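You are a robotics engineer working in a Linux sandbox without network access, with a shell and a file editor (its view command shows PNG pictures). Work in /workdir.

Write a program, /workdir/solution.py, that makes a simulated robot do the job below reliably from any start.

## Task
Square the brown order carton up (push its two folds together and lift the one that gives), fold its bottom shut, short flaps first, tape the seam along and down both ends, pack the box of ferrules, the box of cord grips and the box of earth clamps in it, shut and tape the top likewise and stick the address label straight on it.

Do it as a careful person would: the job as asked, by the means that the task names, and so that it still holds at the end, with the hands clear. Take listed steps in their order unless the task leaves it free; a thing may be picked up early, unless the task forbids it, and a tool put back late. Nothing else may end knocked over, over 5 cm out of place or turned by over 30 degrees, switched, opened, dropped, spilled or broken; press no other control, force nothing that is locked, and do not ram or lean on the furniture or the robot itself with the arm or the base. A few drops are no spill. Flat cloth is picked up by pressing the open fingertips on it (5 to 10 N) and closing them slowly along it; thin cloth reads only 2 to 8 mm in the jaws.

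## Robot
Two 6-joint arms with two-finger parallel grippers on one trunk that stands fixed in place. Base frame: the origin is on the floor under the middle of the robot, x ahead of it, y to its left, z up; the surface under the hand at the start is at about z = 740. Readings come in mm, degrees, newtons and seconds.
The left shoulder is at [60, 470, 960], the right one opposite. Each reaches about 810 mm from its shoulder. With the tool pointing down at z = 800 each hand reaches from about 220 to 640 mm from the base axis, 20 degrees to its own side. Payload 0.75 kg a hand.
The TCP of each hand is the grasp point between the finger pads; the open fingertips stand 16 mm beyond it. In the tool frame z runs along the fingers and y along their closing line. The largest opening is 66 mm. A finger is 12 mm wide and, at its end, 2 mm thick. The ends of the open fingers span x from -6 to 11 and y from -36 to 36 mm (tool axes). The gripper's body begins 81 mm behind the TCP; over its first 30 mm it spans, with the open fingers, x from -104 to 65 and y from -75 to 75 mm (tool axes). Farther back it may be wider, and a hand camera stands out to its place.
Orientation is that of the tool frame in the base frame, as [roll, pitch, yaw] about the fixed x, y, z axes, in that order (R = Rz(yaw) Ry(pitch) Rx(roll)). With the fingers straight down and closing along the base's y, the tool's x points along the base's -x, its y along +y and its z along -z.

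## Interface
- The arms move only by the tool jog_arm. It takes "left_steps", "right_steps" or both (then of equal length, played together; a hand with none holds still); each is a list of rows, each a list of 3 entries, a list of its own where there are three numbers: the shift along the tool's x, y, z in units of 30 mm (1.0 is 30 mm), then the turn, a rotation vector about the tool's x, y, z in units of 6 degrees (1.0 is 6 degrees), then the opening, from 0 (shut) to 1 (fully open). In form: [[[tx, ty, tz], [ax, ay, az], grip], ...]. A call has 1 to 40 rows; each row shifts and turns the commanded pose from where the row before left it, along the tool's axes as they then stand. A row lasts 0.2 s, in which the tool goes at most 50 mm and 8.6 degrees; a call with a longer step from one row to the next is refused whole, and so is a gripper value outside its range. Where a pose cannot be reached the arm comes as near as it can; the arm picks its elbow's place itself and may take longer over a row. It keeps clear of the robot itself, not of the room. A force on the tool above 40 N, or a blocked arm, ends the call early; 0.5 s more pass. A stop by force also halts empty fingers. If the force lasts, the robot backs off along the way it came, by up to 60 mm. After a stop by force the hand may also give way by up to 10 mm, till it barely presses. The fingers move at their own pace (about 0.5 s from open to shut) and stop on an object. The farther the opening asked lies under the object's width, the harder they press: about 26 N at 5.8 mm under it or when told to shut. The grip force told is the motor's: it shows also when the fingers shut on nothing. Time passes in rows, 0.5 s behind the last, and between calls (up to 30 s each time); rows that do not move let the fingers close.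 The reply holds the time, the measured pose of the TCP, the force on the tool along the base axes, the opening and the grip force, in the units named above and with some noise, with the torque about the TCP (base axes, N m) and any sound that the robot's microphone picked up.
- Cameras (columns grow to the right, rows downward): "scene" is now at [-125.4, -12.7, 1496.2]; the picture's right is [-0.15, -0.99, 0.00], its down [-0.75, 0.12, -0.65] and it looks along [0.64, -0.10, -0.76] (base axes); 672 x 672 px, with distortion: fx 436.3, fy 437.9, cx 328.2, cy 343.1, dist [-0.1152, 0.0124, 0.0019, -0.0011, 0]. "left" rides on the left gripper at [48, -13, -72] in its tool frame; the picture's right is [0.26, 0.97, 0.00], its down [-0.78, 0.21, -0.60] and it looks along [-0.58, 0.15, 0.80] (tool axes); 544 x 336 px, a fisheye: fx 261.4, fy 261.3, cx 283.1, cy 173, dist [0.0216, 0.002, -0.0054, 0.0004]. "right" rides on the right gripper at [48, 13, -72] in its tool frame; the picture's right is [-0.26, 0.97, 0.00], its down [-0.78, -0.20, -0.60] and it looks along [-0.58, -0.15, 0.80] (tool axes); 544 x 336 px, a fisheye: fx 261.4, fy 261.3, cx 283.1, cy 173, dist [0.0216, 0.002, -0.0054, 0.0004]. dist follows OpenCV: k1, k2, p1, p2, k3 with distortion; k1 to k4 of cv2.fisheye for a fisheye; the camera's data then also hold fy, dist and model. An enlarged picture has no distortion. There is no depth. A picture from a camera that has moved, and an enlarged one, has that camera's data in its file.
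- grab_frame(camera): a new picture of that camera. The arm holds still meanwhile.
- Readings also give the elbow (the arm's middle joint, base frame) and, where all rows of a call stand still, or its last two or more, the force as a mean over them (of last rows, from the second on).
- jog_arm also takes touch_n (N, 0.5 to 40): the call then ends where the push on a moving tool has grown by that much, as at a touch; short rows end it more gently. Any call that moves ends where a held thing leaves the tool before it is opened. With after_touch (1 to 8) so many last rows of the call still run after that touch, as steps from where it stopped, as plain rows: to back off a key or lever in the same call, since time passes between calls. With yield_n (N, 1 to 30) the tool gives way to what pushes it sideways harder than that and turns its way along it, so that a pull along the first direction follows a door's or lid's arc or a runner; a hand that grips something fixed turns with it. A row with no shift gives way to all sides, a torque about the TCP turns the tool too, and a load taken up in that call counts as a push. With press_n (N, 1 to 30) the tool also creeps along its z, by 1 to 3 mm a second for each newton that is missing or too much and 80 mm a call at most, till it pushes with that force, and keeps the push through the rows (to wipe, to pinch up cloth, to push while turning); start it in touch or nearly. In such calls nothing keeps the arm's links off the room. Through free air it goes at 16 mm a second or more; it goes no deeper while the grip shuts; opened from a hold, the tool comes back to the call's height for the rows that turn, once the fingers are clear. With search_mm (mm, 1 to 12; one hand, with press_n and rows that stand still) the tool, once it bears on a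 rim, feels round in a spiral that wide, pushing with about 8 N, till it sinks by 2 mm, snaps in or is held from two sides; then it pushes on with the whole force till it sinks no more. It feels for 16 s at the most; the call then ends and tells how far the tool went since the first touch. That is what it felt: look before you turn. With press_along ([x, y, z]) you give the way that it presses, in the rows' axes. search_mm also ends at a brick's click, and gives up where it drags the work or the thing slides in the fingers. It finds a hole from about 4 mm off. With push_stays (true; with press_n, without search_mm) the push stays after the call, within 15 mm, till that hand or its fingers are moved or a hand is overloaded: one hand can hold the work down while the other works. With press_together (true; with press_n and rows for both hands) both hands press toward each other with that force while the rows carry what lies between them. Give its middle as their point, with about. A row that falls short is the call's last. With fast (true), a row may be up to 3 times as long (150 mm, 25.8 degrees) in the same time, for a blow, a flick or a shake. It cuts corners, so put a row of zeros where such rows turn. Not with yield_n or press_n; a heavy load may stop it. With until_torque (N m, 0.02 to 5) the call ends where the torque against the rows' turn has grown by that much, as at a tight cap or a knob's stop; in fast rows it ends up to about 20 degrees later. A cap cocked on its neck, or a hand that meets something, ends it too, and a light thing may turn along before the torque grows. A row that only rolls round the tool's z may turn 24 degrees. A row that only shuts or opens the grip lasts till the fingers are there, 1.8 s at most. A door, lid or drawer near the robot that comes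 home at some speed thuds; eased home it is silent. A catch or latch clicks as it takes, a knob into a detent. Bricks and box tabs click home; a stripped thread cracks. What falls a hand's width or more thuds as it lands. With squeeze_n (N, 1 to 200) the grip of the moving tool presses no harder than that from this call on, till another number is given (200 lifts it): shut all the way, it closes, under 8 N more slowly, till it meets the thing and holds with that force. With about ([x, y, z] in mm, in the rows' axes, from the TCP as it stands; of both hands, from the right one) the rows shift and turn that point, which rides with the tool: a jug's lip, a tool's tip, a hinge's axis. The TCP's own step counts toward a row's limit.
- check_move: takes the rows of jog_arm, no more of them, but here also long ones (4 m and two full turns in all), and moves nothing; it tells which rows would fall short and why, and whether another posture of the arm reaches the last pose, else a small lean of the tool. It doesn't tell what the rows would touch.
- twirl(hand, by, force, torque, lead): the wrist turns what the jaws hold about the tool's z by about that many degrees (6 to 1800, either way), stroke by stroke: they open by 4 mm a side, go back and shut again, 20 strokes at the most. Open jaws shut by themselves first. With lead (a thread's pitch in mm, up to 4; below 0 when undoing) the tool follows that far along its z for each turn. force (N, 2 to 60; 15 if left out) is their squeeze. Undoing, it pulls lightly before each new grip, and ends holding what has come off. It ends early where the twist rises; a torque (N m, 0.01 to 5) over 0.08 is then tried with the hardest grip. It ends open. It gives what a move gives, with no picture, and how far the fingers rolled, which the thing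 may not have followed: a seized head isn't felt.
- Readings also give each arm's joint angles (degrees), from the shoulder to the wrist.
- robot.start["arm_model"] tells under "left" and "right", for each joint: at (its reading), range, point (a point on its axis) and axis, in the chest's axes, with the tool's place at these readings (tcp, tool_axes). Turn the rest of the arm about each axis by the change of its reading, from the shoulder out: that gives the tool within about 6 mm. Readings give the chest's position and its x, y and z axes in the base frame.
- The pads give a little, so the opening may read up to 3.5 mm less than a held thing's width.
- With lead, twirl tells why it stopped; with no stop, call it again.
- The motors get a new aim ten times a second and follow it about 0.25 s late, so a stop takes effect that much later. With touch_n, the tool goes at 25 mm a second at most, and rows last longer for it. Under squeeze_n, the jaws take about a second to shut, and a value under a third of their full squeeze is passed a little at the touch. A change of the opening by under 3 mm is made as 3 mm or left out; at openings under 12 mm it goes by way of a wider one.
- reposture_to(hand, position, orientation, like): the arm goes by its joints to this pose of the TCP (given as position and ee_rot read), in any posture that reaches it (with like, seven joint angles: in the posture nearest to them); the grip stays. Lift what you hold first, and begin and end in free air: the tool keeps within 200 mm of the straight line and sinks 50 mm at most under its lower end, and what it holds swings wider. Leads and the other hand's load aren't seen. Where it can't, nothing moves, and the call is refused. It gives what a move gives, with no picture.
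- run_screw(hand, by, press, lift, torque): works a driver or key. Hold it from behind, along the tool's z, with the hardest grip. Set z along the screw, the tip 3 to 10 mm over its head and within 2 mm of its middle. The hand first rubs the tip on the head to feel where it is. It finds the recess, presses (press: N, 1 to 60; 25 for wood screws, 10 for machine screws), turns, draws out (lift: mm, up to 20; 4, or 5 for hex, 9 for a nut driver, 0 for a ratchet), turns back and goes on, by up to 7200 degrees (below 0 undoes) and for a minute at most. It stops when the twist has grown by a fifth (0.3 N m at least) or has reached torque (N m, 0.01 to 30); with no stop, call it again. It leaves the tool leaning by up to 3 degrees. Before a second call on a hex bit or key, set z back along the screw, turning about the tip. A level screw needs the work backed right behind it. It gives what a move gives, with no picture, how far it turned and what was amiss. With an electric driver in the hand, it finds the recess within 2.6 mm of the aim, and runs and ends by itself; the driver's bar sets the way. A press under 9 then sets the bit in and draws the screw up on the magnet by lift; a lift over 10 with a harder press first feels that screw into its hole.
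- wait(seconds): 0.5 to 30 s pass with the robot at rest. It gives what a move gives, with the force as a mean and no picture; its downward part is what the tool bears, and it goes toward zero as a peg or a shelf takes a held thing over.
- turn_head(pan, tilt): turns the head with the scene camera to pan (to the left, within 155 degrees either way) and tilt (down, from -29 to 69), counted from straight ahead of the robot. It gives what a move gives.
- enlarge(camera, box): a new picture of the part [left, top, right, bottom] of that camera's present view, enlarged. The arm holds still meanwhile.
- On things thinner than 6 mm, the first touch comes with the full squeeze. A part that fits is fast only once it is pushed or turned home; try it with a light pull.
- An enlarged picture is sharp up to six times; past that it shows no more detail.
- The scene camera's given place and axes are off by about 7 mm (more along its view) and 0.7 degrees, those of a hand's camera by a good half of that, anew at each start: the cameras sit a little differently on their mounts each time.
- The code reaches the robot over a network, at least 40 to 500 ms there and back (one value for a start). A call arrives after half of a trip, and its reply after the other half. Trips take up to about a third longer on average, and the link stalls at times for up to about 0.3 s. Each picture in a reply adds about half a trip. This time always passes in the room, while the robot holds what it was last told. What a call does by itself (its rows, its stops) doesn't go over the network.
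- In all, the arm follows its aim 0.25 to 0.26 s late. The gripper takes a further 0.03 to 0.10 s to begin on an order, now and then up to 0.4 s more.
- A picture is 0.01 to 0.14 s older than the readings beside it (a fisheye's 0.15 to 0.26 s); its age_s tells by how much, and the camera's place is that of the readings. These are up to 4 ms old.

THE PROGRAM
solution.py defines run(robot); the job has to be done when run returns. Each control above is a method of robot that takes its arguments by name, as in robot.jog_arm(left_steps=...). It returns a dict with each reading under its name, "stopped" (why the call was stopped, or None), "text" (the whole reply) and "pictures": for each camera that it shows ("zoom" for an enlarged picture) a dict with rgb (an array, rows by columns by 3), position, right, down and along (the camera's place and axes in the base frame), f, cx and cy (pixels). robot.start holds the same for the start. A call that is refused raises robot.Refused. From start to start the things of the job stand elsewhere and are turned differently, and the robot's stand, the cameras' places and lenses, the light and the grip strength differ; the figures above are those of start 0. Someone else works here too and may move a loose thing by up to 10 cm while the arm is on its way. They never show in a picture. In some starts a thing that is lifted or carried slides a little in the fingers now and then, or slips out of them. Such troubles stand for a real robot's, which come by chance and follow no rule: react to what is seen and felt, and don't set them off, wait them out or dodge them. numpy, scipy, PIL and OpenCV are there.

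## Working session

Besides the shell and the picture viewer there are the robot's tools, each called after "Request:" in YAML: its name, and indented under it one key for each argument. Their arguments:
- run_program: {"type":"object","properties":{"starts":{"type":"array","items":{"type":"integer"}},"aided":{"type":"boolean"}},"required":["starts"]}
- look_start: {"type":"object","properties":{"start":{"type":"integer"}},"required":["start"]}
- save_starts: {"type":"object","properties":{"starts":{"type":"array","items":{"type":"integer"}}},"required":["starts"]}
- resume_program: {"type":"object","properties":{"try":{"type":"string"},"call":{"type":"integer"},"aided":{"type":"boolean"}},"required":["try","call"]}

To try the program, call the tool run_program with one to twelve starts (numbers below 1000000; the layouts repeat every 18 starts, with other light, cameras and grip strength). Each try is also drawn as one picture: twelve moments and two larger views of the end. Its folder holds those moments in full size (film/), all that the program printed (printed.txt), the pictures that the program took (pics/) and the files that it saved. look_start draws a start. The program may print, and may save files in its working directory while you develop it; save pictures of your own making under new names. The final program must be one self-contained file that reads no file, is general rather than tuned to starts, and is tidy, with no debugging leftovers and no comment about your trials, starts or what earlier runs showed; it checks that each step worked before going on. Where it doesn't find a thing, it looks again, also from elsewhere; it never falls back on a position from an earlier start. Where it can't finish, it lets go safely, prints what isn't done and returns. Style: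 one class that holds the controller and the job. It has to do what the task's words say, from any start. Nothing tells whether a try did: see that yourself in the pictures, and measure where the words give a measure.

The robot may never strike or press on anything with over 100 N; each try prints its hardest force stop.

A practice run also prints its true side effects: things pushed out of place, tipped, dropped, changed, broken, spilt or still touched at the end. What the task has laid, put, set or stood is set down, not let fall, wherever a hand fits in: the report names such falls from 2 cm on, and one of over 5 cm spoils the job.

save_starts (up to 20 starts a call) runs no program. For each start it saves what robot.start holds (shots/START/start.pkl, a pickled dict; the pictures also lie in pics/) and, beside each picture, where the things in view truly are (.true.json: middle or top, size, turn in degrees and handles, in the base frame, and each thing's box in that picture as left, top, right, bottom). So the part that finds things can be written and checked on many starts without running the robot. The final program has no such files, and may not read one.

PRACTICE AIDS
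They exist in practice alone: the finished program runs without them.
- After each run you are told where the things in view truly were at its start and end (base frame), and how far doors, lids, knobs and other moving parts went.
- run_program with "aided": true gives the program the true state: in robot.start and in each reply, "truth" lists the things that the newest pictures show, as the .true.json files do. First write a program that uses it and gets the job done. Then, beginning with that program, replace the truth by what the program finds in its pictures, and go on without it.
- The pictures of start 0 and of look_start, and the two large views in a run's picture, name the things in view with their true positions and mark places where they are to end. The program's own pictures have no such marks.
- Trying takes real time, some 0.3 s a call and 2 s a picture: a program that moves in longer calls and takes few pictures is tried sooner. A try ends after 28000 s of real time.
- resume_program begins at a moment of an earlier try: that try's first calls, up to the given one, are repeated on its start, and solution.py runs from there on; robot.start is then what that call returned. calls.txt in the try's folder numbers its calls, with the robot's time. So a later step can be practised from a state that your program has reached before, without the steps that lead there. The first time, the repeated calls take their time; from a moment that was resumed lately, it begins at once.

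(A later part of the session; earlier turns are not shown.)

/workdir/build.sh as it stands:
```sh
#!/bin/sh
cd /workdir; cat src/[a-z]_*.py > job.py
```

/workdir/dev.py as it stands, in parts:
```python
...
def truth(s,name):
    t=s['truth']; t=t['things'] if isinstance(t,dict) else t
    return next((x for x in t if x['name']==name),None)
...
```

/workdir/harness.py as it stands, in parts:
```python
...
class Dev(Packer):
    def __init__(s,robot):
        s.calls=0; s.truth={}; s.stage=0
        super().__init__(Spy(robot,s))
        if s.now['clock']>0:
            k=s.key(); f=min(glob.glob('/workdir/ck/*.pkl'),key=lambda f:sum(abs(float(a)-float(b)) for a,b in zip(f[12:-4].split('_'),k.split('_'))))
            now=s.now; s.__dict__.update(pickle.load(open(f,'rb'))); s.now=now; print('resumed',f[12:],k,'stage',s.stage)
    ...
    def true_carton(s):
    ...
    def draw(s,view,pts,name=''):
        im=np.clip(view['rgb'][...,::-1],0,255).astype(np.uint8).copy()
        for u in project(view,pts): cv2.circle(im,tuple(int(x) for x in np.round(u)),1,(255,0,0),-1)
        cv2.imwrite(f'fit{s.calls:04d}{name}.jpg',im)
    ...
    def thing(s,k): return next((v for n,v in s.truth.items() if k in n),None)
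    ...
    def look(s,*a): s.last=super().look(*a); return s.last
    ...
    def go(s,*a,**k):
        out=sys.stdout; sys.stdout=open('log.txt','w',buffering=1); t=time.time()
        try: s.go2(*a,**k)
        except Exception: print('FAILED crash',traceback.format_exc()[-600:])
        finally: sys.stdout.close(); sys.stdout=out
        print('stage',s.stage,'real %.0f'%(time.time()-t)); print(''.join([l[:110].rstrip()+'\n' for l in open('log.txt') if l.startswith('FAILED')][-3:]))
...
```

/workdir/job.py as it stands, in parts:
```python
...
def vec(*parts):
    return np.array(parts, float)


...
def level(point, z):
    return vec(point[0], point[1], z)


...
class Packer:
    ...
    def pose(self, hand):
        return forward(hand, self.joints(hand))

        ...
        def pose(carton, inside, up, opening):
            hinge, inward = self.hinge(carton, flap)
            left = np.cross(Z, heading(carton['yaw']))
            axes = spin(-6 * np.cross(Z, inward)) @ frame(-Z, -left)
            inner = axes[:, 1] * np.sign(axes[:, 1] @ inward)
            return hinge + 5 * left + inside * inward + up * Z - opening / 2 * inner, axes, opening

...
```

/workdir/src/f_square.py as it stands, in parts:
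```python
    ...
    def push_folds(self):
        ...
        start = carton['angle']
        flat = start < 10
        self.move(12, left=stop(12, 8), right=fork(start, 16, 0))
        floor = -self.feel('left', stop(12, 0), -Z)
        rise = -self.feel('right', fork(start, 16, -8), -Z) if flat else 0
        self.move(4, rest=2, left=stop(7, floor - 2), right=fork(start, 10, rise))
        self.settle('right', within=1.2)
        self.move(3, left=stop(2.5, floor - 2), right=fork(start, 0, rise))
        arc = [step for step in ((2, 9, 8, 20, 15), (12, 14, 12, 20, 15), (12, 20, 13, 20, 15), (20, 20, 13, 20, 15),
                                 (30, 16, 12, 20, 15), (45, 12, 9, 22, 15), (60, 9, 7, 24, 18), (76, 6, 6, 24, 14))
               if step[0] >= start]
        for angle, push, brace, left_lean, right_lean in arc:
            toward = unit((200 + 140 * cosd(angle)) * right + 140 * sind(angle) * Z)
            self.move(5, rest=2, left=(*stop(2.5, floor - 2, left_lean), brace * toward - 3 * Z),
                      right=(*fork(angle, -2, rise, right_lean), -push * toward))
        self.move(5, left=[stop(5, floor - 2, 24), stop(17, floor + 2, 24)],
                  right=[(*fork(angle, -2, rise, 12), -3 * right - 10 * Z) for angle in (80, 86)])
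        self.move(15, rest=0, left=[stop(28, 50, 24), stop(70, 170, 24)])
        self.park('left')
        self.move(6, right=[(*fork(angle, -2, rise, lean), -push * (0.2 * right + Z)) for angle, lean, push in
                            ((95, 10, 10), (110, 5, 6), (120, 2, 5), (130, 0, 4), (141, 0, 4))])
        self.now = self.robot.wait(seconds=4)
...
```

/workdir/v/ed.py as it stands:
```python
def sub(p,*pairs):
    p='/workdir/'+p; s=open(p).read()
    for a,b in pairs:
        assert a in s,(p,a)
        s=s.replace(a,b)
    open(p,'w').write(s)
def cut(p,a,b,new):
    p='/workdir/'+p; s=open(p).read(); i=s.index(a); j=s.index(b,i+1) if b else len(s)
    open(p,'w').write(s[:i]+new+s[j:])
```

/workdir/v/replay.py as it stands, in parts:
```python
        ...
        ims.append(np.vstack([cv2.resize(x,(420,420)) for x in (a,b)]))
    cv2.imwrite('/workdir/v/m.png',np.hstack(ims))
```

```bash
cd /workdir; ./lg 097_start33 "== packing the ferrules" 40 150; grep -h "^   gun" runs/097_start*/log.txt | sed 's/  */ /g'
```

```text
== packing the ferrules done: call 372 t=917
 #373 upright [ 332.2 -222.8] yaw -2.2 ang 93 [0 0 0 0] q0.47 f0.74 | err [ 0.2 141. ] -0.2 th 87.2 fB90 lB94
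 #374 cord grips q0.79 [365. 124.] (array([-2., -2.]), -1)
 #375 cord grips q0.79 [365. 124.] (array([-2., -2.]), -1)
 #376 take_box:1563 L [388.1 119.6 832.6] m[-1.3 -1.4 1.5] w66 F[-11 8 0]
 #377 cord grips q0.79 [365. 124.] (array([-2., -2.]), -1)
 #378 take_box:1563 L [390.1 120.6 830.2] m[ 0.6 -0.4 -0.9] w66 F[-11 8 1]
 #379 take_box:1565 L [364.7 124.7 794.1] m[-0.3 0.7 -0.5] w66 F[11 -9 -4]
 #380 take_box:1567 L [351.2 126.7 772.5] m[ 0.6 1. -0.5] w66 F[ 8 -6 -4]
 #381 take_box:1568 L [350.7 127.2 773. ] m[ 0.1 1.4 -0. ] w54 F[ 1 -2 0]
 #382 take_box:1577 L [351. 127.1 840.4] m[ 0.4 1.3 -2.6] w54 F[ 2 -1 -6]
 ! #383 stopped in row 12 (left hand): the held thing left the tool
 #390 cord grips q0.11 [459.5 -28. ] (array([ 9.5, -5. ]), -3)
 #391 cord grips q0.41 [353. 220.5] (array([-97. , 243.5]), -89)
 #392 cord grips q0.73 [442. -25.] (array([-8., -2.]), -1)
FAILED #392 the box of cord grips is out of reach [('pack', 1615), ('take_box', 1563), ('approach', 516), ('plan', 1559)]
 #392 L [ 302.3 470.1 1055.4] err [1.2 0.1 0. ] [ 0.1 0.2 -0. ] w 66.0 0.1 q [ 0 -22 110 0 92 0]
 #392 R [ 303.5 -470.6 1058.1] err [ 2.5 -0.6 2.7] [-0.1 -0.4 0.2] w 65.8 0.1 q [ 0 -22 109 0 92 0]
 #393 upright [ 332.2 -222.8] yaw -2.2 ang 93 [0 0 0 0] q0.47 f0.74 | err [ 0.2 141. ] -0.2 th 87.2 fB90 lB94
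 #394 cord grips q0.64 [442. -25.5] (array([-8. , -2.5]), -1)
 #395 cord grips q0.62 [442.5 -26. ] (array([-7.5, -3. ]), 0)
FAILED #395 the box of cord grips is out of reach [('pack', 1615), ('take_box', 1563), ('approach', 516), ('plan', 1559)]
 #395 L [ 302.3 470.1 1055.4] err [1.2 0.1 0. ] [ 0.1 0.2 -0. ] w 66.0 0.1 q [ 0 -22 110 0 92 0]
 #395 R [ 303.5 -470.6 1058.1] err [ 2.5 -0.6 2.7] [-0.1 -0.4 0.2] w 65.8 0.1 q [ 0 -22 109 0 92 0]
 #396 upright [ 332.2 -222.8] yaw -2.2 ang 93 [0 0 0 0] q0.47 f0.74 | err [ 0.2 141. ] -0.2 th 87.2 fB90 lB94
 #397 cord grips q0.64 [442.5 -26. ] (array([-7.5, -3. ]), 0)
 #398 cord grips q0.64 [442.5 -25.5] (array([-7.5, -2.5]), 0)
FAILED #398 the box of cord grips is out of reach [('pack', 1615), ('take_box', 1563), ('approach', 516), ('plan', 1559)]
 #398 L [ 302.3 470.1 1055.4] err [1.2 0.1 0. ] [ 0.1 0.2 -0. ] w 66.0 0.1 q [ 0 -22 110 0 92 0]
 #398 R [ 303.5 -470.6 1058.1] err [ 2.5 -0.6 2.7] [-0.1 -0.4 0.2] w 65.8 0.1 q [ 0 -22 109 0 92 0]
 gun [ 478.6 -540.5] 3 tray [386.8 13.7] 0 label [478.5 181.2] -4 near/far 220.0 580.0 True
 gun [ 458.9 -389.4] 15 tray [441. 164.] 0 label [521.6 339.7] -16 near/far 250.0 628.0 True
 gun [ 505.3 -463.6] 3 tray [389.2 116.1] 0 label [469.9 266.2] 3 near/far 218.0 620.0 True
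 gun [ 590.1 -546.9] 3 tray [490.5 15.5] 0 label [608.3 163.3] 4 near/far 286.0 662.0 True
 gun [ 466.6 -421.9] 3 tray [468.7 177.5] 0 label [454.5 336. ] 1 near/far 228.0 666.0 True
 gun [ 415.9 -473.9] 9 tray [437.7 95. ] 4 label [462.4 272.3] -1 near/far 226.0 618.0 True
 gun [ 485.4 -535.2] -1 tray [452. 40.4] -1 label [512.8 207.1] -7 near/far 222.0 640.0 True
 gun [ 419.2 -378.1] 4 tray [396.9 206.6] -1 label [517.7 374.7] -4 near/far 226.0 642.0 False
 gun [ 473. -474.7] 7 tray [443.7 60.8] -1 label [519.5 219.6] 30 near/far 252.0 670.0 True
 gun [ 344.1 -596.4] 10 tray [376. -25.1] -1 label [438.2 145.3] -6 near/far 220.0 584.0 True
 gun [ 437.5 -512.1] 7 tray [365. 125.] 87 label [554.3 245.1] -12 near/far 244.0 674.0 True
 gun [ 477.8 -439.5] 0 tray [443. 169.9] 3 label [546.5 334.5] 0 near/far 244.0 684.0 True
```

```bash
cd /workdir; cat > solution.py <<'E'
import sys; sys.path.insert(0,'/workdir')
from harness import *
class D(Dev):
    def move(s,*a,**k):
        try: super().move(*a,**k)
        finally:
            if any(f.name=='push_folds' for f in traceback.extract_stack()):
                v=s.look(level(s.carton['centre'],780),300); s.draw(v,np.zeros((0,3))+vec(0,0,0) if 0 else s.pose('left')[0][None]); print('      ',s.true_carton(),s.thing('brown order carton') and s.truth['brown order carton']['centre'])
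def run(robot):
    d=D(robot); d.verbose=('push_folds',); d.go(upto=1,tries=1)
E
python3 -c "import ast;ast.parse(open('solution.py').read())"
```

```text
(no output)
```

Request:
resume_program:
  try: "097_start22"
  call: 66
  aided: true

```text
start 22: the program ran to its end; ended at 142 s after 2 calls; force stops 0; side effects: none; picture: runs/098_start22/film.png
truly, at the start (base frame, mm): box of ferrules middle [399.0, 15.0, 765.0], turned -87.0 degrees; brown order carton inside top [464.0, -185.0, 813.0], turned -88.0 degrees; box of cord grips middle [491.0, 15.0, 766.0], turned -94.0 degrees; box of earth clamps middle [583.0, 15.0, 764.0], turned -88.0 degrees; address label middle [609.0, 163.0, 815.0], turned -86.0 degrees; brown order carton left bottom flap middle [425.0, -156.0, 748.0], turned to 0.0 degrees (shut 90.0, open 0.0); brown order carton front bottom flap middle [422.0, -186.0, 742.0], turned to 0.0 degrees (shut 90.0, open 0.0); brown order carton back bottom flap middle [426.0, -326.0, 751.0], turned to 0.0 degrees (shut 90.0, open 0.0); brown order carton left wall middle [512.0, -153.0, 748.0], turned to 2.0 degrees (shut 90.0, open 0.0); brown order carton back wall middle [517.0, -323.0, 751.0], turned to 178.0 degrees (shut 90.0, open 0.0); order tray middle [491.0, 15.0, 745.0], turned -90.0 degrees; brown order carton left top flap middle [600.0, -151.0, 748.0], turned to 0.0 degrees (shut 90.0, open 0.0); brown order carton front top flap middle [604.0, -181.0, 742.0], turned to 0.0 degrees (shut 90.0, open 0.0); brown order carton back top flap middle [608.0, -321.0, 751.0], turned to 0.0 degrees (shut 90.0, open 0.0); label feeder middle [642.0, 166.0, 777.0], turned -86.0 degrees
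truly, at the end (base frame, mm): brown order carton middle [513.0, -183.0, 742.0], turned -88.0 degrees; box of ferrules middle [399.0, 15.0, 765.0], turned -87.0 degrees; brown order carton inside top [464.0, -185.0, 813.0], turned -88.0 degrees; box of cord grips middle [491.0, 15.0, 766.0], turned -94.0 degrees; box of earth clamps middle [583.0, 15.0, 764.0], turned -88.0 degrees; address label middle [609.0, 163.0, 815.0], turned -86.0 degrees; brown order carton right bottom flap middle [430.0, -356.0, 744.0], turned to -0.0 degrees (shut 90.0, open 0.0); brown order carton back bottom flap middle [426.0, -326.0, 751.0], turned to 0.0 degrees (shut 90.0, open 0.0); brown order carton back wall middle [517.0, -323.0, 751.0], turned to 178.0 degrees (shut 90.0, open 0.0); green tape gun middle [590.0, -551.0, 769.0], turned 3.0 degrees; brown order carton front bottom flap middle [422.0, -186.0, 742.0], turned to 0.0 degrees (shut 90.0, open 0.0)
truly, parts that move: brown order carton left bottom flap turns from 90 (shut) to 0 (open) degrees: 0 at the start, 0 to 0 on the way, 0 at the end; brown order carton front bottom flap turns from 90 (shut) to 0 (open) degrees: 0 at the start, 0 to 0 on the way, 0 at the end; brown order carton back bottom flap turns from 90 (shut) to 0 (open) degrees: 0 at the start, 0 to 0 on the way, 0 at the end; brown order carton left wall turns from 90 (shut) to 0 (open) degrees: 2 at the start, 2 to 2 on the way, 2 at the end; brown order carton back wall turns from 90 (shut) to 0 (open) degrees: 178 at the start, 178 to 178 on the way, 178 at the end; brown order carton left top flap turns from 90 (shut) to 0 (open) degrees: 0 at the start, 0 to 0 on the way, 0 at the end; brown order carton front top flap turns from 90 (shut)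 to 0 (open) degrees: 0 at the start, 0 to 0 on the way, 0 at the end; brown order carton back top flap turns from 90 (shut) to 0 (open) degrees: 0 at the start, 0 to 0 on the way, 0 at the end
resumed 139.5_301_471_301.pkl 139.2_301_471_301 stage 1
stage 1 real 6
FAILED #67 the carton is not to be seen as expected [('square', 1048), ('drag_blank', 978), ('approach', 514),
```

```bash
cd /workdir; ls -la ck/139* ck/138*; sed -n 64,69p runs/097_start22/calls.txt; cat runs/098_start22/log.txt | cut -c1-150; ls ck | wc -l
```

```text
-rw-r--r-- 1 agent agent 457524 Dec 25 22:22 ck/138.1_300_471_302.pkl
-rw-r--r-- 1 agent agent 459296 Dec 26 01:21 ck/1387.3_299_462_309.pkl
-rw-r--r-- 1 agent agent 457938 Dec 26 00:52 ck/139.2_301_470_301.pkl
-rw-r--r-- 1 agent agent 458211 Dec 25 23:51 ck/139.5_301_471_301.pkl
-rw-r--r-- 1 agent agent 458028 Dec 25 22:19 ck/139.9_300_470_301.pkl
-rw-r--r-- 1 agent agent 459059 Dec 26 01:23 ck/1391.6_299_466_302.pkl
64 136.5 s enlarge
65 137.3 s enlarge
66 139.2 s wait
67 139.6 s enlarge
68 144.1 s jog_arm
69 144.5 s enlarge
   #66 tube [ 502.2 -264.7] yaw 1.2 ang 2 [0 0 0 0] q0.00 f0.18 | err [-13.2 -11.8] -0.8 z742 tilt 0 th 2.0 
   #67 tube [ 503.6 -264.6] yaw 1.0 ang 2 [0 0 0 0] q0.00 f0.20 | err [-11.8 -11.7] -1.0 z742 tilt 0 th 2.0 
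FAILED #67 the carton is not to be seen as expected [('square', 1048), ('drag_blank', 978), ('approach', 514), ('locate', 913)]
   #67 L [ 303.3  473.1 1052.6] err [ 2.2  3.1 -2.8] [ 2.2 -0.4 -0.2] w 66.1 0.0 q [  1 -22 110  -2  91   1]
   #67 R [ 291.9 -471.2 1052.7] err [-9.2 -1.2 -2.7] [ 0.5  2.2 -0.4] w 66.1 0.1 q [ -1 -22 111   1  94   0]
260
```

```bash
cd /workdir; python3 - <<'E'
s=open('harness.py').read()
s=s.replace("key=lambda f:sum(abs(float(a)-float(b)) for a,b in zip(f[12:-4].split('_'),k.split('_')))","key=lambda f:sum(w*abs(float(a)-float(b)) for w,a,b in zip((12,1,1,1),f[12:-4].split('_'),k.split('_')))")
open('harness.py','w').write(s)
E
grep -c "zip((12" harness.py
```

```text
1
```

Request:
resume_program:
  try: "097_start22"
  call: 66
  aided: true

```text
start 22: the program ran to its end; ended at 243 s after 54 calls; force stops 0; side effects: none; picture: runs/099_start22/film.png
truly, at the start (base frame, mm): box of ferrules middle [399.0, 15.0, 765.0], turned -87.0 degrees; brown order carton inside top [464.0, -185.0, 813.0], turned -88.0 degrees; box of cord grips middle [491.0, 15.0, 766.0], turned -94.0 degrees; box of earth clamps middle [583.0, 15.0, 764.0], turned -88.0 degrees; address label middle [609.0, 163.0, 815.0], turned -86.0 degrees; brown order carton left bottom flap middle [425.0, -156.0, 748.0], turned to 0.0 degrees (shut 90.0, open 0.0); brown order carton front bottom flap middle [422.0, -186.0, 742.0], turned to 0.0 degrees (shut 90.0, open 0.0); brown order carton back bottom flap middle [426.0, -326.0, 751.0], turned to 0.0 degrees (shut 90.0, open 0.0); brown order carton left wall middle [512.0, -153.0, 748.0], turned to 2.0 degrees (shut 90.0, open 0.0); brown order carton back wall middle [517.0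, -323.0, 751.0], turned to 178.0 degrees (shut 90.0, open 0.0); order tray middle [491.0, 15.0, 745.0], turned -90.0 degrees; brown order carton left top flap middle [600.0, -151.0, 748.0], turned to 0.0 degrees (shut 90.0, open 0.0); brown order carton front top flap middle [604.0, -181.0, 742.0], turned to 0.0 degrees (shut 90.0, open 0.0); brown order carton back top flap middle [608.0, -321.0, 751.0], turned to 0.0 degrees (shut 90.0, open 0.0); label feeder middle [642.0, 166.0, 777.0], turned -86.0 degrees
truly, at the end (base frame, mm): brown order carton middle [386.0, -201.0, 742.0], turned -90.0 degrees; box of ferrules middle [399.0, 15.0, 765.0], turned -87.0 degrees; box of cord grips middle [491.0, 15.0, 766.0], turned -94.0 degrees; box of earth clamps middle [583.0, 15.0, 764.0], turned -88.0 degrees; address label middle [609.0, 163.0, 815.0], turned -86.0 degrees; brown order carton right bottom flap middle [300.0, -302.0, 814.0], turned to 0.0 degrees (shut 90.0, open 0.0); brown order carton right wall middle [387.0, -302.0, 814.0], turned to 90.8 degrees (shut 90.0, open 0.0); brown order carton back bottom flap middle [295.0, -200.0, 885.0], turned to 0.0 degrees (shut 90.0, open 0.0); brown order carton back wall middle [386.0, -199.0, 885.0], turned to 89.2 degrees (shut 90.0, open 0.0); brown order carton right top flap middle [474.0, -301.0, 814.0], turned to -0.0 degrees (shut 90.0, open 0.0); brown order carton back top flap middle [478.0, -198.0, 885.0], turned to 0.0 degrees (shut 90.0, open 0.0); brown order carton front bottom flap middle [295.0, -202.0, 742.0], turned to 0.1 degrees (shut 90.0, open 0.0); green tape gun middle [590.0, -551.0, 769.0], turned 3.0 degrees
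truly, parts that move: brown order carton left bottom flap turns from 90 (shut) to 0 (open) degrees: 0 at the start, 0 to 0 on the way, 0 at the end; brown order carton front bottom flap turns from 90 (shut) to 0 (open) degrees: 0 at the start, 0 to 0.1 on the way, 0.1 at the end; brown order carton back bottom flap turns from 90 (shut) to 0 (open) degrees: 0 at the start, 0 to 0 on the way, 0 at the end; brown order carton left wall turns from 90 (shut) to 0 (open) degrees: 2 at the start, 2 to 135.1 on the way, 90.8 at the end; brown order carton back wall turns from 90 (shut) to 0 (open) degrees: 178 at the start, 45 to 178 on the way, 89.2 at the end; brown order carton left top flap turns from 90 (shut) to 0 (open) degrees: 0 at the start, 0 to 0 on the way, 0 at the end; brown order carton front top flap turns from 90 (shut) to 0 (open) degrees: 0 at the start, 0 to 0.1 on the way, 0.1 at the end; brown order carton back top flap turns from 90 (shut) to 0 (open) degrees: 0 at the start, 0 to 0 on the way, 0 at the end
resumed 139.2_301_470_301.pkl 139.2_301_471_301 stage 1
stage 2 real 103
```

```bash
cd /workdir; ./lg 099_start22 "push_fol" 50 170
```

```text
 #75 push_fol:1018 L [384.1 -93.4 799.3] m[-2.8 -3.3 0.3] w0 F[-9 13 1] R [ 389.1 -429. 811. ] m[-1.3 -0.1 -1. ] w66 F[ 7 0 -3]
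 #76 tube [ 388.9 -274.6] yaw 0.8 ang 2 [0 0 0 0] q0.30 f0.66 | err [-0.3 1.3] -0.2 z742 tilt 0 th 2.0 
 #77 push_fol:1018 L [387.4 -87.7 797.4] m[ 0.5 2.5 -1.6] w0 F[-6 11 0]
 #78 push_fol:1018 L [388.5 -89.4 799.1] m[1.6 0.7 0.1] w0 F[-7 12 1]
 #79 push_fol:1022 L [388.7 -88.4 747.4] m[2.1 1.5 0.5] w0 F[-3 5 3] R [ 388. -428.8 755.5] m[-2.8 -0.1 -1.4] w66 F[2 0 3]
 err [-0.3 1.3] -0.2 z742 tilt 0 th 2.0 [388.0, -206.0, 742.0]
 #81 push_fol:1023 L [389.8 -92.1 742.1] m[ 3.2 -2.2 6.1] w0 F[-2 3 2]
 err [-0.3 1.3] -0.2 z742 tilt 0 th 2.0 [388.0, -206.0, 742.0]
 #83 push_fol:1024 R [ 387.1 -429.1 747.8] m[-3.8 -0.4 1.9] w66 F[-7 -2 18]
 err [-0.3 1.3] -0.2 z742 tilt 0 th 2.0 [388.0, -206.0, 742.0]
 #85 push_fol:1024 R [ 387.3 -429.4 747.8] m[-3.6 -0.8 4.9] w66 F[-10 -1 24]
 err [-0.3 1.3] -0.2 z742 tilt 0 th 2.0 [388.0, -206.0, 742.0]
 #87 push_fol:1025 L [389.1 -92.7 740.3] m[2.4 2.2 0.2] w0 F[-9 13 2] R [ 388.1 -422.9 756. ] m[-2.7 -0.2 0.1] w66 F[ 4 0 -5]
 err [-0.3 1.3] -0.2 z742 tilt 0 th 2.0 [388.0, -206.0, 742.0]
 #89 push_fol:1026 R [ 391.5 -421.9 756.2] m[0.7 0.8 0.4] w66 F[-4 0 2]
 #90 push_fol:1027 L [389.8 -98.3 741.6] m[3.1 1.1 1.5] w0 F[-8 14 3] R [ 392.7 -413.1 756.4] m[ 2. -0.4 0.5] w66 F[0 0 1]
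 err [-0.3 1.3] -0.2 z742 tilt 0 th 2.0 [388.0, -206.0, 742.0]
 #92 push_fol:1033 L [391.8 -98.7 739.2] m[ 5.1 0.7 -0.9] w0 F[-5 18 4] R [ 392.2 -411.5 756. ] m[ 1.5 -0.8 0.2] w66 F[ 0 -10 2]
 err [-0.1 0.3] 0.8 z742 tilt 0 th 2.0 [389.0, -205.0, 742.0]
 #94 push_fol:1033 L [ 395.2 -100.1 740.8] m[ 8.5 -0.8 0.7] w0 F[ 8 0 -7] R [ 391.6 -409.6 780.2] m[ 0.9 -1.9 0.1] w66 F[ 1 -15 -6]
 err [-2.1 -0.3] 0.8 z743 tilt 1 th 12.5 [391.0, -206.0, 743.0]
 #96 push_fol:1033 L [400.7 -96.9 741.9] m[14. 2.4 1.8] w0 F[ 7 7 -6] R [ 390.4 -406.2 780.7] m[-0.3 1.5 0.6] w66 F[ -1 -20 0]
 err [-2.7 -3.4] 2.8 z743 tilt 1 th 12.9 [394.0, -203.0, 743.0]
 #98 push_fol:1033 L [402.8 -96.9 743.3] m[16. 2.4 3.2] w0 F[ 4 10 -6] R [ 389.4 -400.9 798.6] m[-1.1 1.5 -0.3] w66 F[ -1 -19 -1]
 err [-4.8 -6.4] 2.8 z744 tilt 1 th 21.2 [396.0, -203.0, 744.0]
 #100 push_fol:1033 L [403.5 -96.5 744.3] m[16.8 2.8 4.2] w0 F[ 9 0 -7] R [ 390.2 -390. 822.2] m[-0.2 2. 1.3] w66 F[ 0 -14 0]
 err [ -5.1 -12.4] 2.8 z745 tilt 2 th 32.2 [396.0, -203.0, 745.0]
 #102 push_fol:1033 L [400.6 -96.3 740.5] m[13.8 3. 0.5] w0 F[ 14 -14 -9] R [ 392.1 -365.8 852.5] m[1.9 4. 2.6] w66 F[ 0 -10 2]
 err [ -5.3 -23.8] 1.8 z742 tilt 0 th 46.9 [395.0, -203.0, 742.0]
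 #104 push_fol:1033 L [396.5 -95.6 740.6] m[9.8 3.8 0.5] w0 F[ 4 2 -2] R [ 390.7 -337.2 875.6] m[1. 4.1 1.8] w66 F[ 2 -5 2]
 err [ -2.6 -39.4] 1.8 z743 tilt 1 th 62.6 [392.0, -203.0, 743.0]
 #106 push_fol:1033 L [394.3 -96.3 740.1] m[7.6 3.1 0. ] w0 F[ 2 3 -2] R [ 390.2 -300.1 887.7] m[0.9 4.4 1.5] w66 F[-5 -5 4]
 err [ -1.1 -56.4] 0.8 z743 tilt 1 th 79.1 [390.0, -205.0, 743.0]
 #108 push_fol:1035 L [387.9 -86. 745.3] m[ 1.4 -1.1 1.3] w0 F[ 6 -12 -5] R [ 389.4 -284.2 888.3] m[ 0.5 -4.1 -0.7] w66 F[-2 -5 10]
 err [ 0.9 -63.3] 0.8 z742 tilt 0 th 84.0 [388.0, -204.0, 742.0]
 #110 push_fol:1037 L [388. -31.8 909.9] m[2.2 0. 1. ] w0 F[ 8 -12 -1]
 err [ 0.9 -64.8] 0.8 z742 tilt 0 th 84.4 [388.0, -203.0, 742.0]
 #112 push_fol:1038 L [ 300.8 471.5 1054.1] m[-0.3 1.5 -1.3] w66 F[7 0 2]
 #113 push_fol:1039 R [ 393.4 -161.8 844.1] m[ 6.1 -0.9 13.6] w66 F[ -8 -12 20]
 err [ -3.1 -129.2] 0.8 z742 tilt 0 th 135.1 [392.0, -195.0, 742.0]
 #116 push_fol:1042 R [ 389.8 -319.9 951.1] m[ 0.3 1.1 -0.3] w66 F[ 1 1 -5]
 err [ 2.9 -74.6] 0.8 z742 tilt 0 th 90.8 [386.0, -201.0, 742.0]
 #118 push_fol:1043 R [ 300.6 -469.9 1054.8] m[-0.4 0.1 -0.6] w66 F[5 0 2]
 #119 tube [ 385.8 -199.8] yaw 0.2 ang 90 [0 0 0 0] q0.36 f0.68 | err [-0.2 0.2] 0.2 z742 tilt 0 th 90.8 
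== squaring the carton up done: call 120 t=243
```

```bash
cd /workdir; grep -l "push_fol" runs/*/log.txt runs/*/printed.txt 2>/dev/null | tail -8; ./lg 097_start8 "== finding" 14 150
```

```text
runs/097_start22/log.txt
runs/099_start22/log.txt
runs/082_start3/printed.txt
runs/083_start3/printed.txt
runs/085_start3/printed.txt
runs/097_start22/printed.txt
== finding the things done: call 66 t=123
 #67 tube [ 476.1 -117.3] yaw -5.7 ang 2 [0 0 0 0] q0.40 f0.83 | err [-0.8 -1.6] -0.7 z742 tilt 0 th None 
 #69 tube [ 476.4 -117.1] yaw -5.6 ang 2 [0 0 0 0] q0.38 f0.80 | err [-0.5 -1.5] -0.6 z742 tilt 0 th 2.0 
 #73 tube [ 347.9 -141.2] yaw 0.1 ang 2 [0 0 0 0] q0.29 f0.72 | err [ 0.9 -0.2] 0.1 z742 tilt 0 th 2.0 
 #74 tube [ 348. -141.1] yaw 0.2 ang 2 [0 0 0 0] q0.29 f0.72 | err [ 1. -0.1] 0.2 z742 tilt 0 th 2.0 
 #76 tube [ 348. -141.4] yaw 0.1 ang 2 [0 0 0 0] q0.30 f0.80 | err [ 1. -0.5] 0.1 z742 tilt 0 th 2.0 
 #101 tube [355.4 -70.9] yaw -0.2 ang 90 [0 0 0 0] q0.26 f0.65 | err [12.4 -2.4] -0.2 z742 tilt 0 th 90.4 
 #101 tube [355.6 -81.6] yaw 1.3 ang 71 [0 0 0 0] q0.08 f0.52 | err [ 12.6 -13. ] 1.3 z742 tilt 0 th 90.4 
 #101 tube [ 367. -115.5] yaw 4.1 ang 40 [0 0 0 0] q0.00 f0.22 | err [ 24. -47.] 4.1 z742 tilt 0 th 90.4 
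 #101 tube [ 351.4 -126.4] yaw 2.4 ang 2 [0 0 0 0] q0.01 f0.32 | err [ 8.4 -57.9] 2.4 z742 tilt 0 th 90.4 
== squaring the carton up done: call 102 t=210
 #103 tube [343.6 -71.3] yaw -0.1 ang 90 [0 0 0 0] q0.33 f0.68 | err [ 0.6 -2.7] -0.1 z742 tilt 0 th 90.4 
 #105 tube [343.9 -71.3] yaw 0.1 ang 90 [0 0 0 0] q0.35 f0.69 | err [ 0.9 -2.7] 0.1 z742 tilt 0 th 90.4 
 #115 legs [ 369.2 -149.9] yaw -15.6 ang 88 [0 0 0 0] q0.28 f0.60 | err [ 1. -2.9] -0.6 th 88.2 
```

```bash
cd /workdir; for r in 082 083 085; do grep "push_fol" runs/${r}_start3/printed.txt | sed 's/  */ /g' | cut -c1-150 | sed -n 8,18p; echo; done | head -40
```

```text
 #82 push_fol:970 L [321.3 3.7 753.9] m[ 3.2 -1.5 8.2] w0 F[-2 5 -2] R [ 327.9 -320.8 754.9] m[-0.2 1.7 -3. ] w66 F[ 2 0 -4]
 #83 push_fol:971 R [ 329.2 -320.5 757.5] m[ 1. 2. -0.4] w66 F[ 3 0 -7]
 #84 push_fol:971 R [ 330. -321.4 758.5] m[1.8 1.1 0.6] w66 F[ 5 2 -5]
 #85 push_fol:971 R [ 329.5 -323.1 758.4] m[ 1.4 -0.6 0.5] w66 F[ 3 1 -3]
 #86 push_fol:972 L [322. -1.6 758. ] m[ 3.8 -2.3 12.3] w0 F[-4 6 1] R [ 325.9 -316.7 758.1] m[-2. -4.2 0.2] w66 F[-4 -1 1]
 #87 push_fol:978 L [313.9 -16.5 765. ] m[ -4.4 -17.2 19.3] w0 F[-4 7 0] R [ 323.9 -302.4 760.4] m[-3.9 8.1 2.5] w66 F[-2 -2 1]
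 #88 push_fol:978 L [313.8 -28.1 772.6] m[ -4.5 -28.8 26.8] w0 F[-3 5 -1] R [ 322. -292.6 783.3] m[-5.7 15. 1.2] w66 F[ 0 -1 -6]
 #89 push_fol:978 L [312. -29.6 772.9] m[ -6.3 -30.3 27.2] w0 F[-2 3 -2] R [ 320.4 -284.9 785.1] m[-7.3 22.7 3. ] w66 F[ 0 0 -5]
 #90 push_fol:978 L [312.5 -31.4 774.1] m[ -5.7 -32.1 28.4] w0 F[ 2 -2 -3] R [ 318.6 -279.4 803.8] m[-9. 22.8 2.9] w66 F[-1 0 -6]
 #91 push_fol:978 L [313.6 -31.2 775.1] m[ -4.7 -31.9 29.3] w0 F[ 3 -6 -3] R [ 319.4 -273.6 824.3] m[-7.8 18.3 1.2] w66 F[-1 -1 -6]
 #92 push_fol:978 L [315.7 -22.7 770.7] m[ -2.6 -23.3 25.1] w0 F[ 6 -8 -4] R [ 316.8 -257.1 849.9] m[-9.8 12.5 -2.1] w66 F[ 0 0 -5]

 #81 push_fol:980 R [ 325. -325.5 756.8] m[-0.8 0.2 -0.6] w66 F[0 0 1]
 #82 push_fol:981 L [323.4 -0.8 742.4] m[2.9 1.6 1.8] w0 F[-7 11 7] R [ 324.2 -316.4 757.3] m[-1.4 -0.7 -0.1] w66 F[-5 -2 2]
 #83 push_fol:987 L [327.6 -3.1 742.9] m[ 7.1 -0.7 2.3] w0 F[-4 17 9] R [ 325.9 -316.6 757.7] m[ 0.3 -2.9 0.3] w66 F[ -3 -16 -1]
 #84 push_fol:987 L [332.4 -2.2 743.6] m[11.9 0.2 3. ] w0 F[ 0 17 -4] R [ 330.7 -312.9 782.6] m[ 5.2 -2.1 1. ] w66 F[ -1 -18 -4]
 #85 push_fol:987 L [336.5 -0.8 745.2] m[16. 1.6 4.6] w0 F[ 0 19 -5] R [ 331.1 -311.3 784.2] m[ 5.5 -0.5 2.6] w66 F[ 1 -20 -2]
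 #86 push_fol:987 L [338. -0.6 745.9] m[17.5 1.8 5.3] w0 F[-2 23 -4] R [ 331.3 -305.6 803.6] m[ 5.8 -0.3 3.2] w66 F[ -2 -21 -1]
 #87 push_fol:987 L [339.7 -2.2 747.9] m[19.2 0.2 7.3] w0 F[ 3 12 -5] R [ 330.5 -295.3 825.6] m[ 5.2 -0.3 3.1] w66 F[ 0 -17 3]
 #88 push_fol:987 L [338.1 -0.6 743.4] m[17.6 1.9 2.9] w0 F[ 9 3 -6] R [ 331.2 -271.7 855.3] m[6.3 1.1 3.8] w66 F[ 1 -13 5]
 #89 push_fol:987 L [334.7 -2.3 743.9] m[14.2 0.1 3.5] w0 F[ 8 -2 -7] R [ 327.8 -241.4 880. ] m[3.3 2.9 4.6] w66 F[ 1 -7 4]
 #90 push_fol:987 L [330.1 -2.9 742.6] m[ 9.5 -0.5 2.2] w0 F[ 4 1 -7] R [ 325.8 -204.2 890.4] m[1.9 3.3 2.7] w66 F[-3 -7 6]
 #91 push_fol:989 L [322.5 11. 746.2] m[ 2.2 -1. 1.8] w0 F[ 4 -7 -5] R [ 325.3 -187.4 890.8] m[ 1.8 -4.2 0.3] w66 F[ 1 -5 13]
```

```bash
cd /workdir; python3 - <<'E'
import sys; sys.path.insert(0,'/workdir/v')
from ed import *
sub('src/f_square.py',("""((2, 9, 8, 20, 15), (12, 14, 12, 20, 15), (12, 20, 13, 20, 15), (20, 20, 13, 20, 15),
                                 (30, 16, 12, 20, 15), (45, 12, 9, 22, 15), (60, 9, 7, 24, 18), (76, 6, 6, 24, 14))""",
"""((2, 9, 9, 20, 15), (12, 14, 14, 20, 15), (12, 20, 19, 20, 15), (20, 20, 19, 20, 15),
                                 (30, 16, 16, 20, 15), (45, 12, 12, 22, 15), (60, 9, 9, 24, 18), (76, 6, 6, 24, 14))"""),
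("brace * toward - 3 * Z)","brace * toward - 4 * Z)"))
E
./build.sh; cat > solution.py <<'E'
import sys; sys.path.insert(0,'/workdir')
from harness import *
def run(robot):
    d=Dev(robot); d.verbose=('push_folds',); d.go(upto=1,tries=1)
E
python3 -c "import job"
```

```text
(no output)
```

Request:
run_program:
  starts: [22,3,13]
  aided: true

```text
start 22: the program ran to its end; ended at 241 s after 104 calls; force stops 0; side effects: none; picture: runs/100_start22/film.png
truly, at the start (base frame, mm): box of ferrules middle [399.0, 15.0, 765.0], turned -87.0 degrees; brown order carton inside top [464.0, -185.0, 813.0], turned -88.0 degrees; box of cord grips middle [491.0, 15.0, 766.0], turned -94.0 degrees; box of earth clamps middle [583.0, 15.0, 764.0], turned -88.0 degrees; address label middle [609.0, 163.0, 815.0], turned -86.0 degrees; brown order carton left bottom flap middle [425.0, -156.0, 748.0], turned to 0.0 degrees (shut 90.0, open 0.0); brown order carton front bottom flap middle [422.0, -186.0, 742.0], turned to 0.0 degrees (shut 90.0, open 0.0); brown order carton back bottom flap middle [426.0, -326.0, 751.0], turned to 0.0 degrees (shut 90.0, open 0.0); brown order carton left wall middle [512.0, -153.0, 748.0], turned to 2.0 degrees (shut 90.0, open 0.0); brown order carton back wall middle [517.0, -323.0, 751.0], turned to 178.0 degrees (shut 90.0, open 0.0); order tray middle [491.0, 15.0, 745.0], turned -90.0 degrees; brown order carton left top flap middle [600.0, -151.0, 748.0], turned to 0.0 degrees (shut 90.0, open 0.0); brown order carton front top flap middle [604.0, -181.0, 742.0], turned to 0.0 degrees (shut 90.0, open 0.0); brown order carton back top flap middle [608.0, -321.0, 751.0], turned to 0.0 degrees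 (shut 90.0, open 0.0); label feeder middle [642.0, 166.0, 777.0], turned -86.0 degrees
truly, at the end (base frame, mm): brown order carton middle [389.0, -205.0, 742.0], turned -89.0 degrees; box of ferrules middle [399.0, 15.0, 765.0], turned -87.0 degrees; brown order carton inside top [339.0, -205.0, 813.0], turned -89.0 degrees; box of cord grips middle [491.0, 15.0, 766.0], turned -94.0 degrees; box of earth clamps middle [583.0, 15.0, 764.0], turned -88.0 degrees; address label middle [609.0, 163.0, 815.0], turned -86.0 degrees; brown order carton right bottom flap middle [303.0, -307.0, 814.0], turned to 0.0 degrees (shut 90.0, open 0.0); brown order carton right wall middle [390.0, -306.0, 814.0], turned to 90.7 degrees (shut 90.0, open 0.0); brown order carton back bottom flap middle [297.0, -204.0, 885.0], turned to 0.0 degrees (shut 90.0, open 0.0); brown order carton back wall middle [389.0, -203.0, 885.0], turned to 89.3 degrees (shut 90.0, open 0.0); brown order carton right top flap middle [478.0, -304.0, 814.0], turned to -0.0 degrees (shut 90.0, open 0.0); brown order carton back top flap middle [480.0, -202.0, 885.0], turned to 0.0 degrees (shut 90.0, open 0.0); brown order carton front bottom flap middle [298.0, -206.0, 742.0], turned to 0.1 degrees (shut 90.0, open 0.0); green tape gun middle [590.0, -551.0, 769.0], turned 3.0 degrees
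truly, parts that move: brown order carton left bottom flap turns from 90 (shut) to 0 (open) degrees: 0 at the start, 0 to 0 on the way, 0 at the end; brown order carton front bottom flap turns from 90 (shut) to 0 (open) degrees: 0 at the start, 0 to 0.1 on the way, 0.1 at the end; brown order carton back bottom flap turns from 90 (shut) to 0 (open) degrees: 0 at the start, 0 to 0 on the way, 0 at the end; brown order carton left wall turns from 90 (shut) to 0 (open) degrees: 2 at the start, 2 to 135 on the way, 90.7 at the end; brown order carton back wall turns from 90 (shut) to 0 (open) degrees: 178 at the start, 45 to 178 on the way, 89.3 at the end; brown order carton left top flap turns from 90 (shut) to 0 (open) degrees: 0 at the start, 0 to 0 on the way, 0 at the end; brown order carton front top flap turns from 90 (shut) to 0 (open) degrees: 0 at the start, 0 to 0.1 on the way, 0.1 at the end; brown order carton back top flap turns from 90 (shut) to 0 (open) degrees: 0 at the start, 0 to 0 on the way, 0 at the end
stage 2 real 285

start 3: the program ran to its end; ended at 244 s after 104 calls; force stops 0; side effects: none; picture: runs/100_start3/film.png
truly, at the start (base frame, mm): brown order carton middle [385.0, -100.0, 742.0], turned -75.0 degrees; box of ferrules middle [299.0, 115.0, 765.0], turned -87.0 degrees; brown order carton inside top [337.0, -113.0, 813.0], turned -75.0 degrees; box of cord grips middle [391.0, 115.0, 766.0], turned -94.0 degrees; box of earth clamps middle [483.0, 115.0, 764.0], turned -88.0 degrees; address label middle [470.0, 266.0, 815.0], turned -87.0 degrees; order tray middle [391.0, 115.0, 745.0], turned -90.0 degrees; brown order carton left bottom flap middle [293.0, -93.0, 748.0], turned to 0.0 degrees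 (shut 90.0, open 0.0); brown order carton front bottom flap middle [297.0, -124.0, 742.0], turned to 0.0 degrees (shut 90.0, open 0.0); brown order carton left wall middle [377.0, -71.0, 748.0], turned to 2.0 degrees (shut 90.0, open 0.0); label feeder middle [503.0, 268.0, 777.0], turned -87.0 degrees; brown order carton left top flap middle [462.0, -48.0, 748.0], turned to 0.0 degrees (shut 90.0, open 0.0); brown order carton back bottom flap middle [333.0, -259.0, 751.0], turned to 0.0 degrees (shut 90.0, open 0.0); brown order carton front top flap middle [473.0, -76.0, 742.0], turned to 0.0 degrees (shut 90.0, open 0.0); brown order carton back wall middle [421.0, -235.0, 751.0], turned to 178.0 degrees (shut 90.0, open 0.0); brown order carton back top flap middle [510.0, -211.0, 751.0], turned to 0.0 degrees (shut 90.0, open 0.0)
truly, at the end (base frame, mm): brown order carton middle [327.0, -109.0, 742.0], turned -90.0 degrees; box of ferrules middle [299.0, 115.0, 765.0], turned -87.0 degrees; brown order carton inside top [277.0, -109.0, 813.0], turned -90.0 degrees; box of cord grips middle [391.0, 115.0, 766.0], turned -94.0 degrees; box of earth clamps middle [483.0, 115.0, 764.0], turned -88.0 degrees; address label middle [470.0, 266.0, 815.0], turned -87.0 degrees; brown order carton right wall middle [327.0, -210.0, 814.0], turned to 90.8 degrees (shut 90.0, open 0.0); brown order carton right bottom flap middle [239.0, -210.0, 814.0], turned to 0.0 degrees (shut 90.0, open 0.0); green tape gun middle [511.0, -467.0, 769.0], turned 3.0 degrees; brown order carton right top flap middle [414.0, -210.0, 814.0], turned to -0.0 degrees (shut 90.0, open 0.0); orange work t-shirt middle [573.0, 519.0, 780.0], its own corners (two of the hem, then the upper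 outer ends) [[451.0, 522.0, 742.0], [582.0, 531.0, 742.0], [475.0, 406.0, 749.0], [488.0, 583.0, 741.0]], the middle of its top edge [688.0, 493.0, 745.0], 14% lying open; brown order carton back wall middle [327.0, -107.0, 885.0], turned to 89.2 degrees (shut 90.0, open 0.0); label feeder middle [503.0, 268.0, 777.0], turned -87.0 degrees; brown order carton back bottom flap middle [236.0, -107.0, 885.0], turned to 0.0 degrees (shut 90.0, open 0.0); brown order carton back top flap middle [418.0, -107.0, 885.0], turned to 0.0 degrees (shut 90.0, open 0.0)
truly, parts that move: brown order carton left bottom flap turns from 90 (shut) to 0 (open) degrees: 0 at the start, 0 to 0 on the way, 0 at the end; brown order carton front bottom flap turns from 90 (shut) to 0 (open) degrees: 0 at the start, 0 to 0.1 on the way, 0.1 at the end; brown order carton left wall turns from 90 (shut) to 0 (open) degrees: 2 at the start, 2 to 135.1 on the way, 90.8 at the end; brown order carton left top flap turns from 90 (shut) to 0 (open) degrees: 0 at the start, 0 to 0 on the way, 0 at the end; brown order carton back bottom flap turns from 90 (shut) to 0 (open) degrees: 0 at the start, 0 to 0 on the way, 0 at the end; brown order carton front top flap turns from 90 (shut) to 0 (open) degrees: 0 at the start, 0 to 0.1 on the way, 0.1 at the end; brown order carton back wall turns from 90 (shut) to 0 (open) degrees: 178 at the start, 45 to 178 on the way, 89.2 at the end; brown order carton back top flap turns from 90 (shut) to 0 (open) degrees: 0 at the start, 0 to 0 on the way, 0 at the end
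stage 2 real 300

start 13: the program ran to its end; ended at 275 s after 116 calls; force stops 0; side effects: none; picture: runs/100_start13/film.png
truly, at the start (base frame, mm): brown order carton middle [391.0, -241.0, 742.0], turned -111.0 degrees; box of ferrules middle [285.0, -22.0, 765.0], turned -88.0 degrees; brown order carton inside top [345.0, -223.0, 813.0], turned -111.0 degrees; box of cord grips middle [377.0, -23.0, 766.0], turned -95.0 degrees; box of earth clamps middle [469.0, -24.0, 764.0], turned -89.0 degrees; address label middle [437.0, 147.0, 815.0], turned -96.0 degrees; order tray middle [377.0, -23.0, 745.0], turned -91.0 degrees; label feeder middle [470.0, 143.0, 777.0], turned -96.0 degrees; brown order carton back wall middle [340.0, -372.0, 751.0], turned to 178.0 degrees (shut 90.0, open 0.0); brown order carton back bottom flap middle [255.0, -338.0, 751.0], turned to 0.0 degrees (shut 90.0, open 0.0); brown order carton back top flap middle [425.0, -405.0, 751.0], turned to 0.0 degrees (shut 90.0, open 0.0); brown order carton left bottom flap middle [321.0, -181.0, 748.0], turned to 0.0 degrees (shut 90.0, open 0.0); brown order carton left wall middle [402.0, -213.0, 748.0], turned to 2.0 degrees (shut 90.0, open 0.0); brown order carton front bottom flap middle [306.0, -208.0, 742.0], turned to 0.0 degrees (shut 90.0, open 0.0); brown order carton front top flap middle [476.0, -275.0, 742.0], turned to 0.0 degrees (shut 90.0, open 0.0); brown order carton left top flap middle [483.0, -245.0, 748.0], turned to 0.0 degrees (shut 90.0, open 0.0)
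truly, at the end (base frame, mm): brown order carton middle [331.0, -243.0, 742.0], turned -96.0 degrees; box of ferrules middle [285.0, -20.0, 765.0], turned -88.0 degrees; brown order carton inside top [282.0, -238.0, 813.0], turned -96.0 degrees; box of cord grips middle [377.0, -23.0, 766.0], turned -95.0 degrees; box of earth clamps middle [469.0, -24.0, 764.0], turned -89.0 degrees; address label middle [437.0, 147.0, 815.0], turned -96.0 degrees; brown order carton right wall middle [320.0, -343.0, 814.0], turned to 90.7 degrees (shut 90.0, open 0.0); brown order carton back wall middle [331.0, -241.0, 885.0], turned to 89.3 degrees (shut 90.0, open 0.0); brown order carton right bottom flap middle [233.0, -334.0, 814.0], turned to 0.0 degrees (shut 90.0, open 0.0); brown order carton right top flap middle [407.0, -353.0, 814.0], turned to -0.0 degrees (shut 90.0, open 0.0); brown order carton back bottom flap middle [240.0, -231.0, 885.0], turned to 0.0 degrees (shut 90.0, open 0.0); brown order carton back top flap middle [422.0, -251.0, 885.0], turned to 0.0 degrees (shut 90.0, open 0.0); green tape gun middle [345.0, -597.0, 769.0], turned 10.0 degrees; orange work t-shirt middle [523.0, 369.0, 780.0], its own corners (two of the hem, then the upper outer ends) [[401.0, 372.0, 742.0], [532.0, 381.0, 742.0], [425.0, 256.0, 749.0], [438.0, 433.0, 741.0]], the middle of its top edge [638.0, 343.0, 745.0], 14% lying open; brown order carton front bottom flap middle [240.0, -233.0, 742.0], turned to 0.1 degrees (shut 90.0, open 0.0); brown order carton front top flap middle [422.0, -253.0, 742.0], turned to 0.1 degrees (shut 90.0, open 0.0)
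truly, parts that move: brown order carton back wall turns from 90 (shut) to 0 (open) degrees: 178 at the start, 45 to 178 on the way, 89.3 at the end; brown order carton back bottom flap turns from 90 (shut) to 0 (open) degrees: 0 at the start, 0 to 0 on the way, 0 at the end; brown order carton back top flap turns from 90 (shut) to 0 (open) degrees: 0 at the start, 0 to 0 on the way, 0 at the end; brown order carton left bottom flap turns from 90 (shut) to 0 (open) degrees: 0 at the start, 0 to 0 on the way, 0 at the end; brown order carton left wall turns from 90 (shut) to 0 (open) degrees: 2 at the start, 2 to 135.1 on the way, 90.7 at the end; brown order carton front bottom flap turns from 90 (shut) to 0 (open) degrees: 0 at the start, 0 to 0.1 on the way, 0.1 at the end; brown order carton front top flap turns from 90 (shut) to 0 (open) degrees: 0 at the start, 0 to 0.1 on the way, 0.1 at the end; brown order carton left top flap turns from 90 (shut) to 0 (open) degrees: 0 at the start, 0 to 0 on the way, 0 at the end
stage 2 real 336
```

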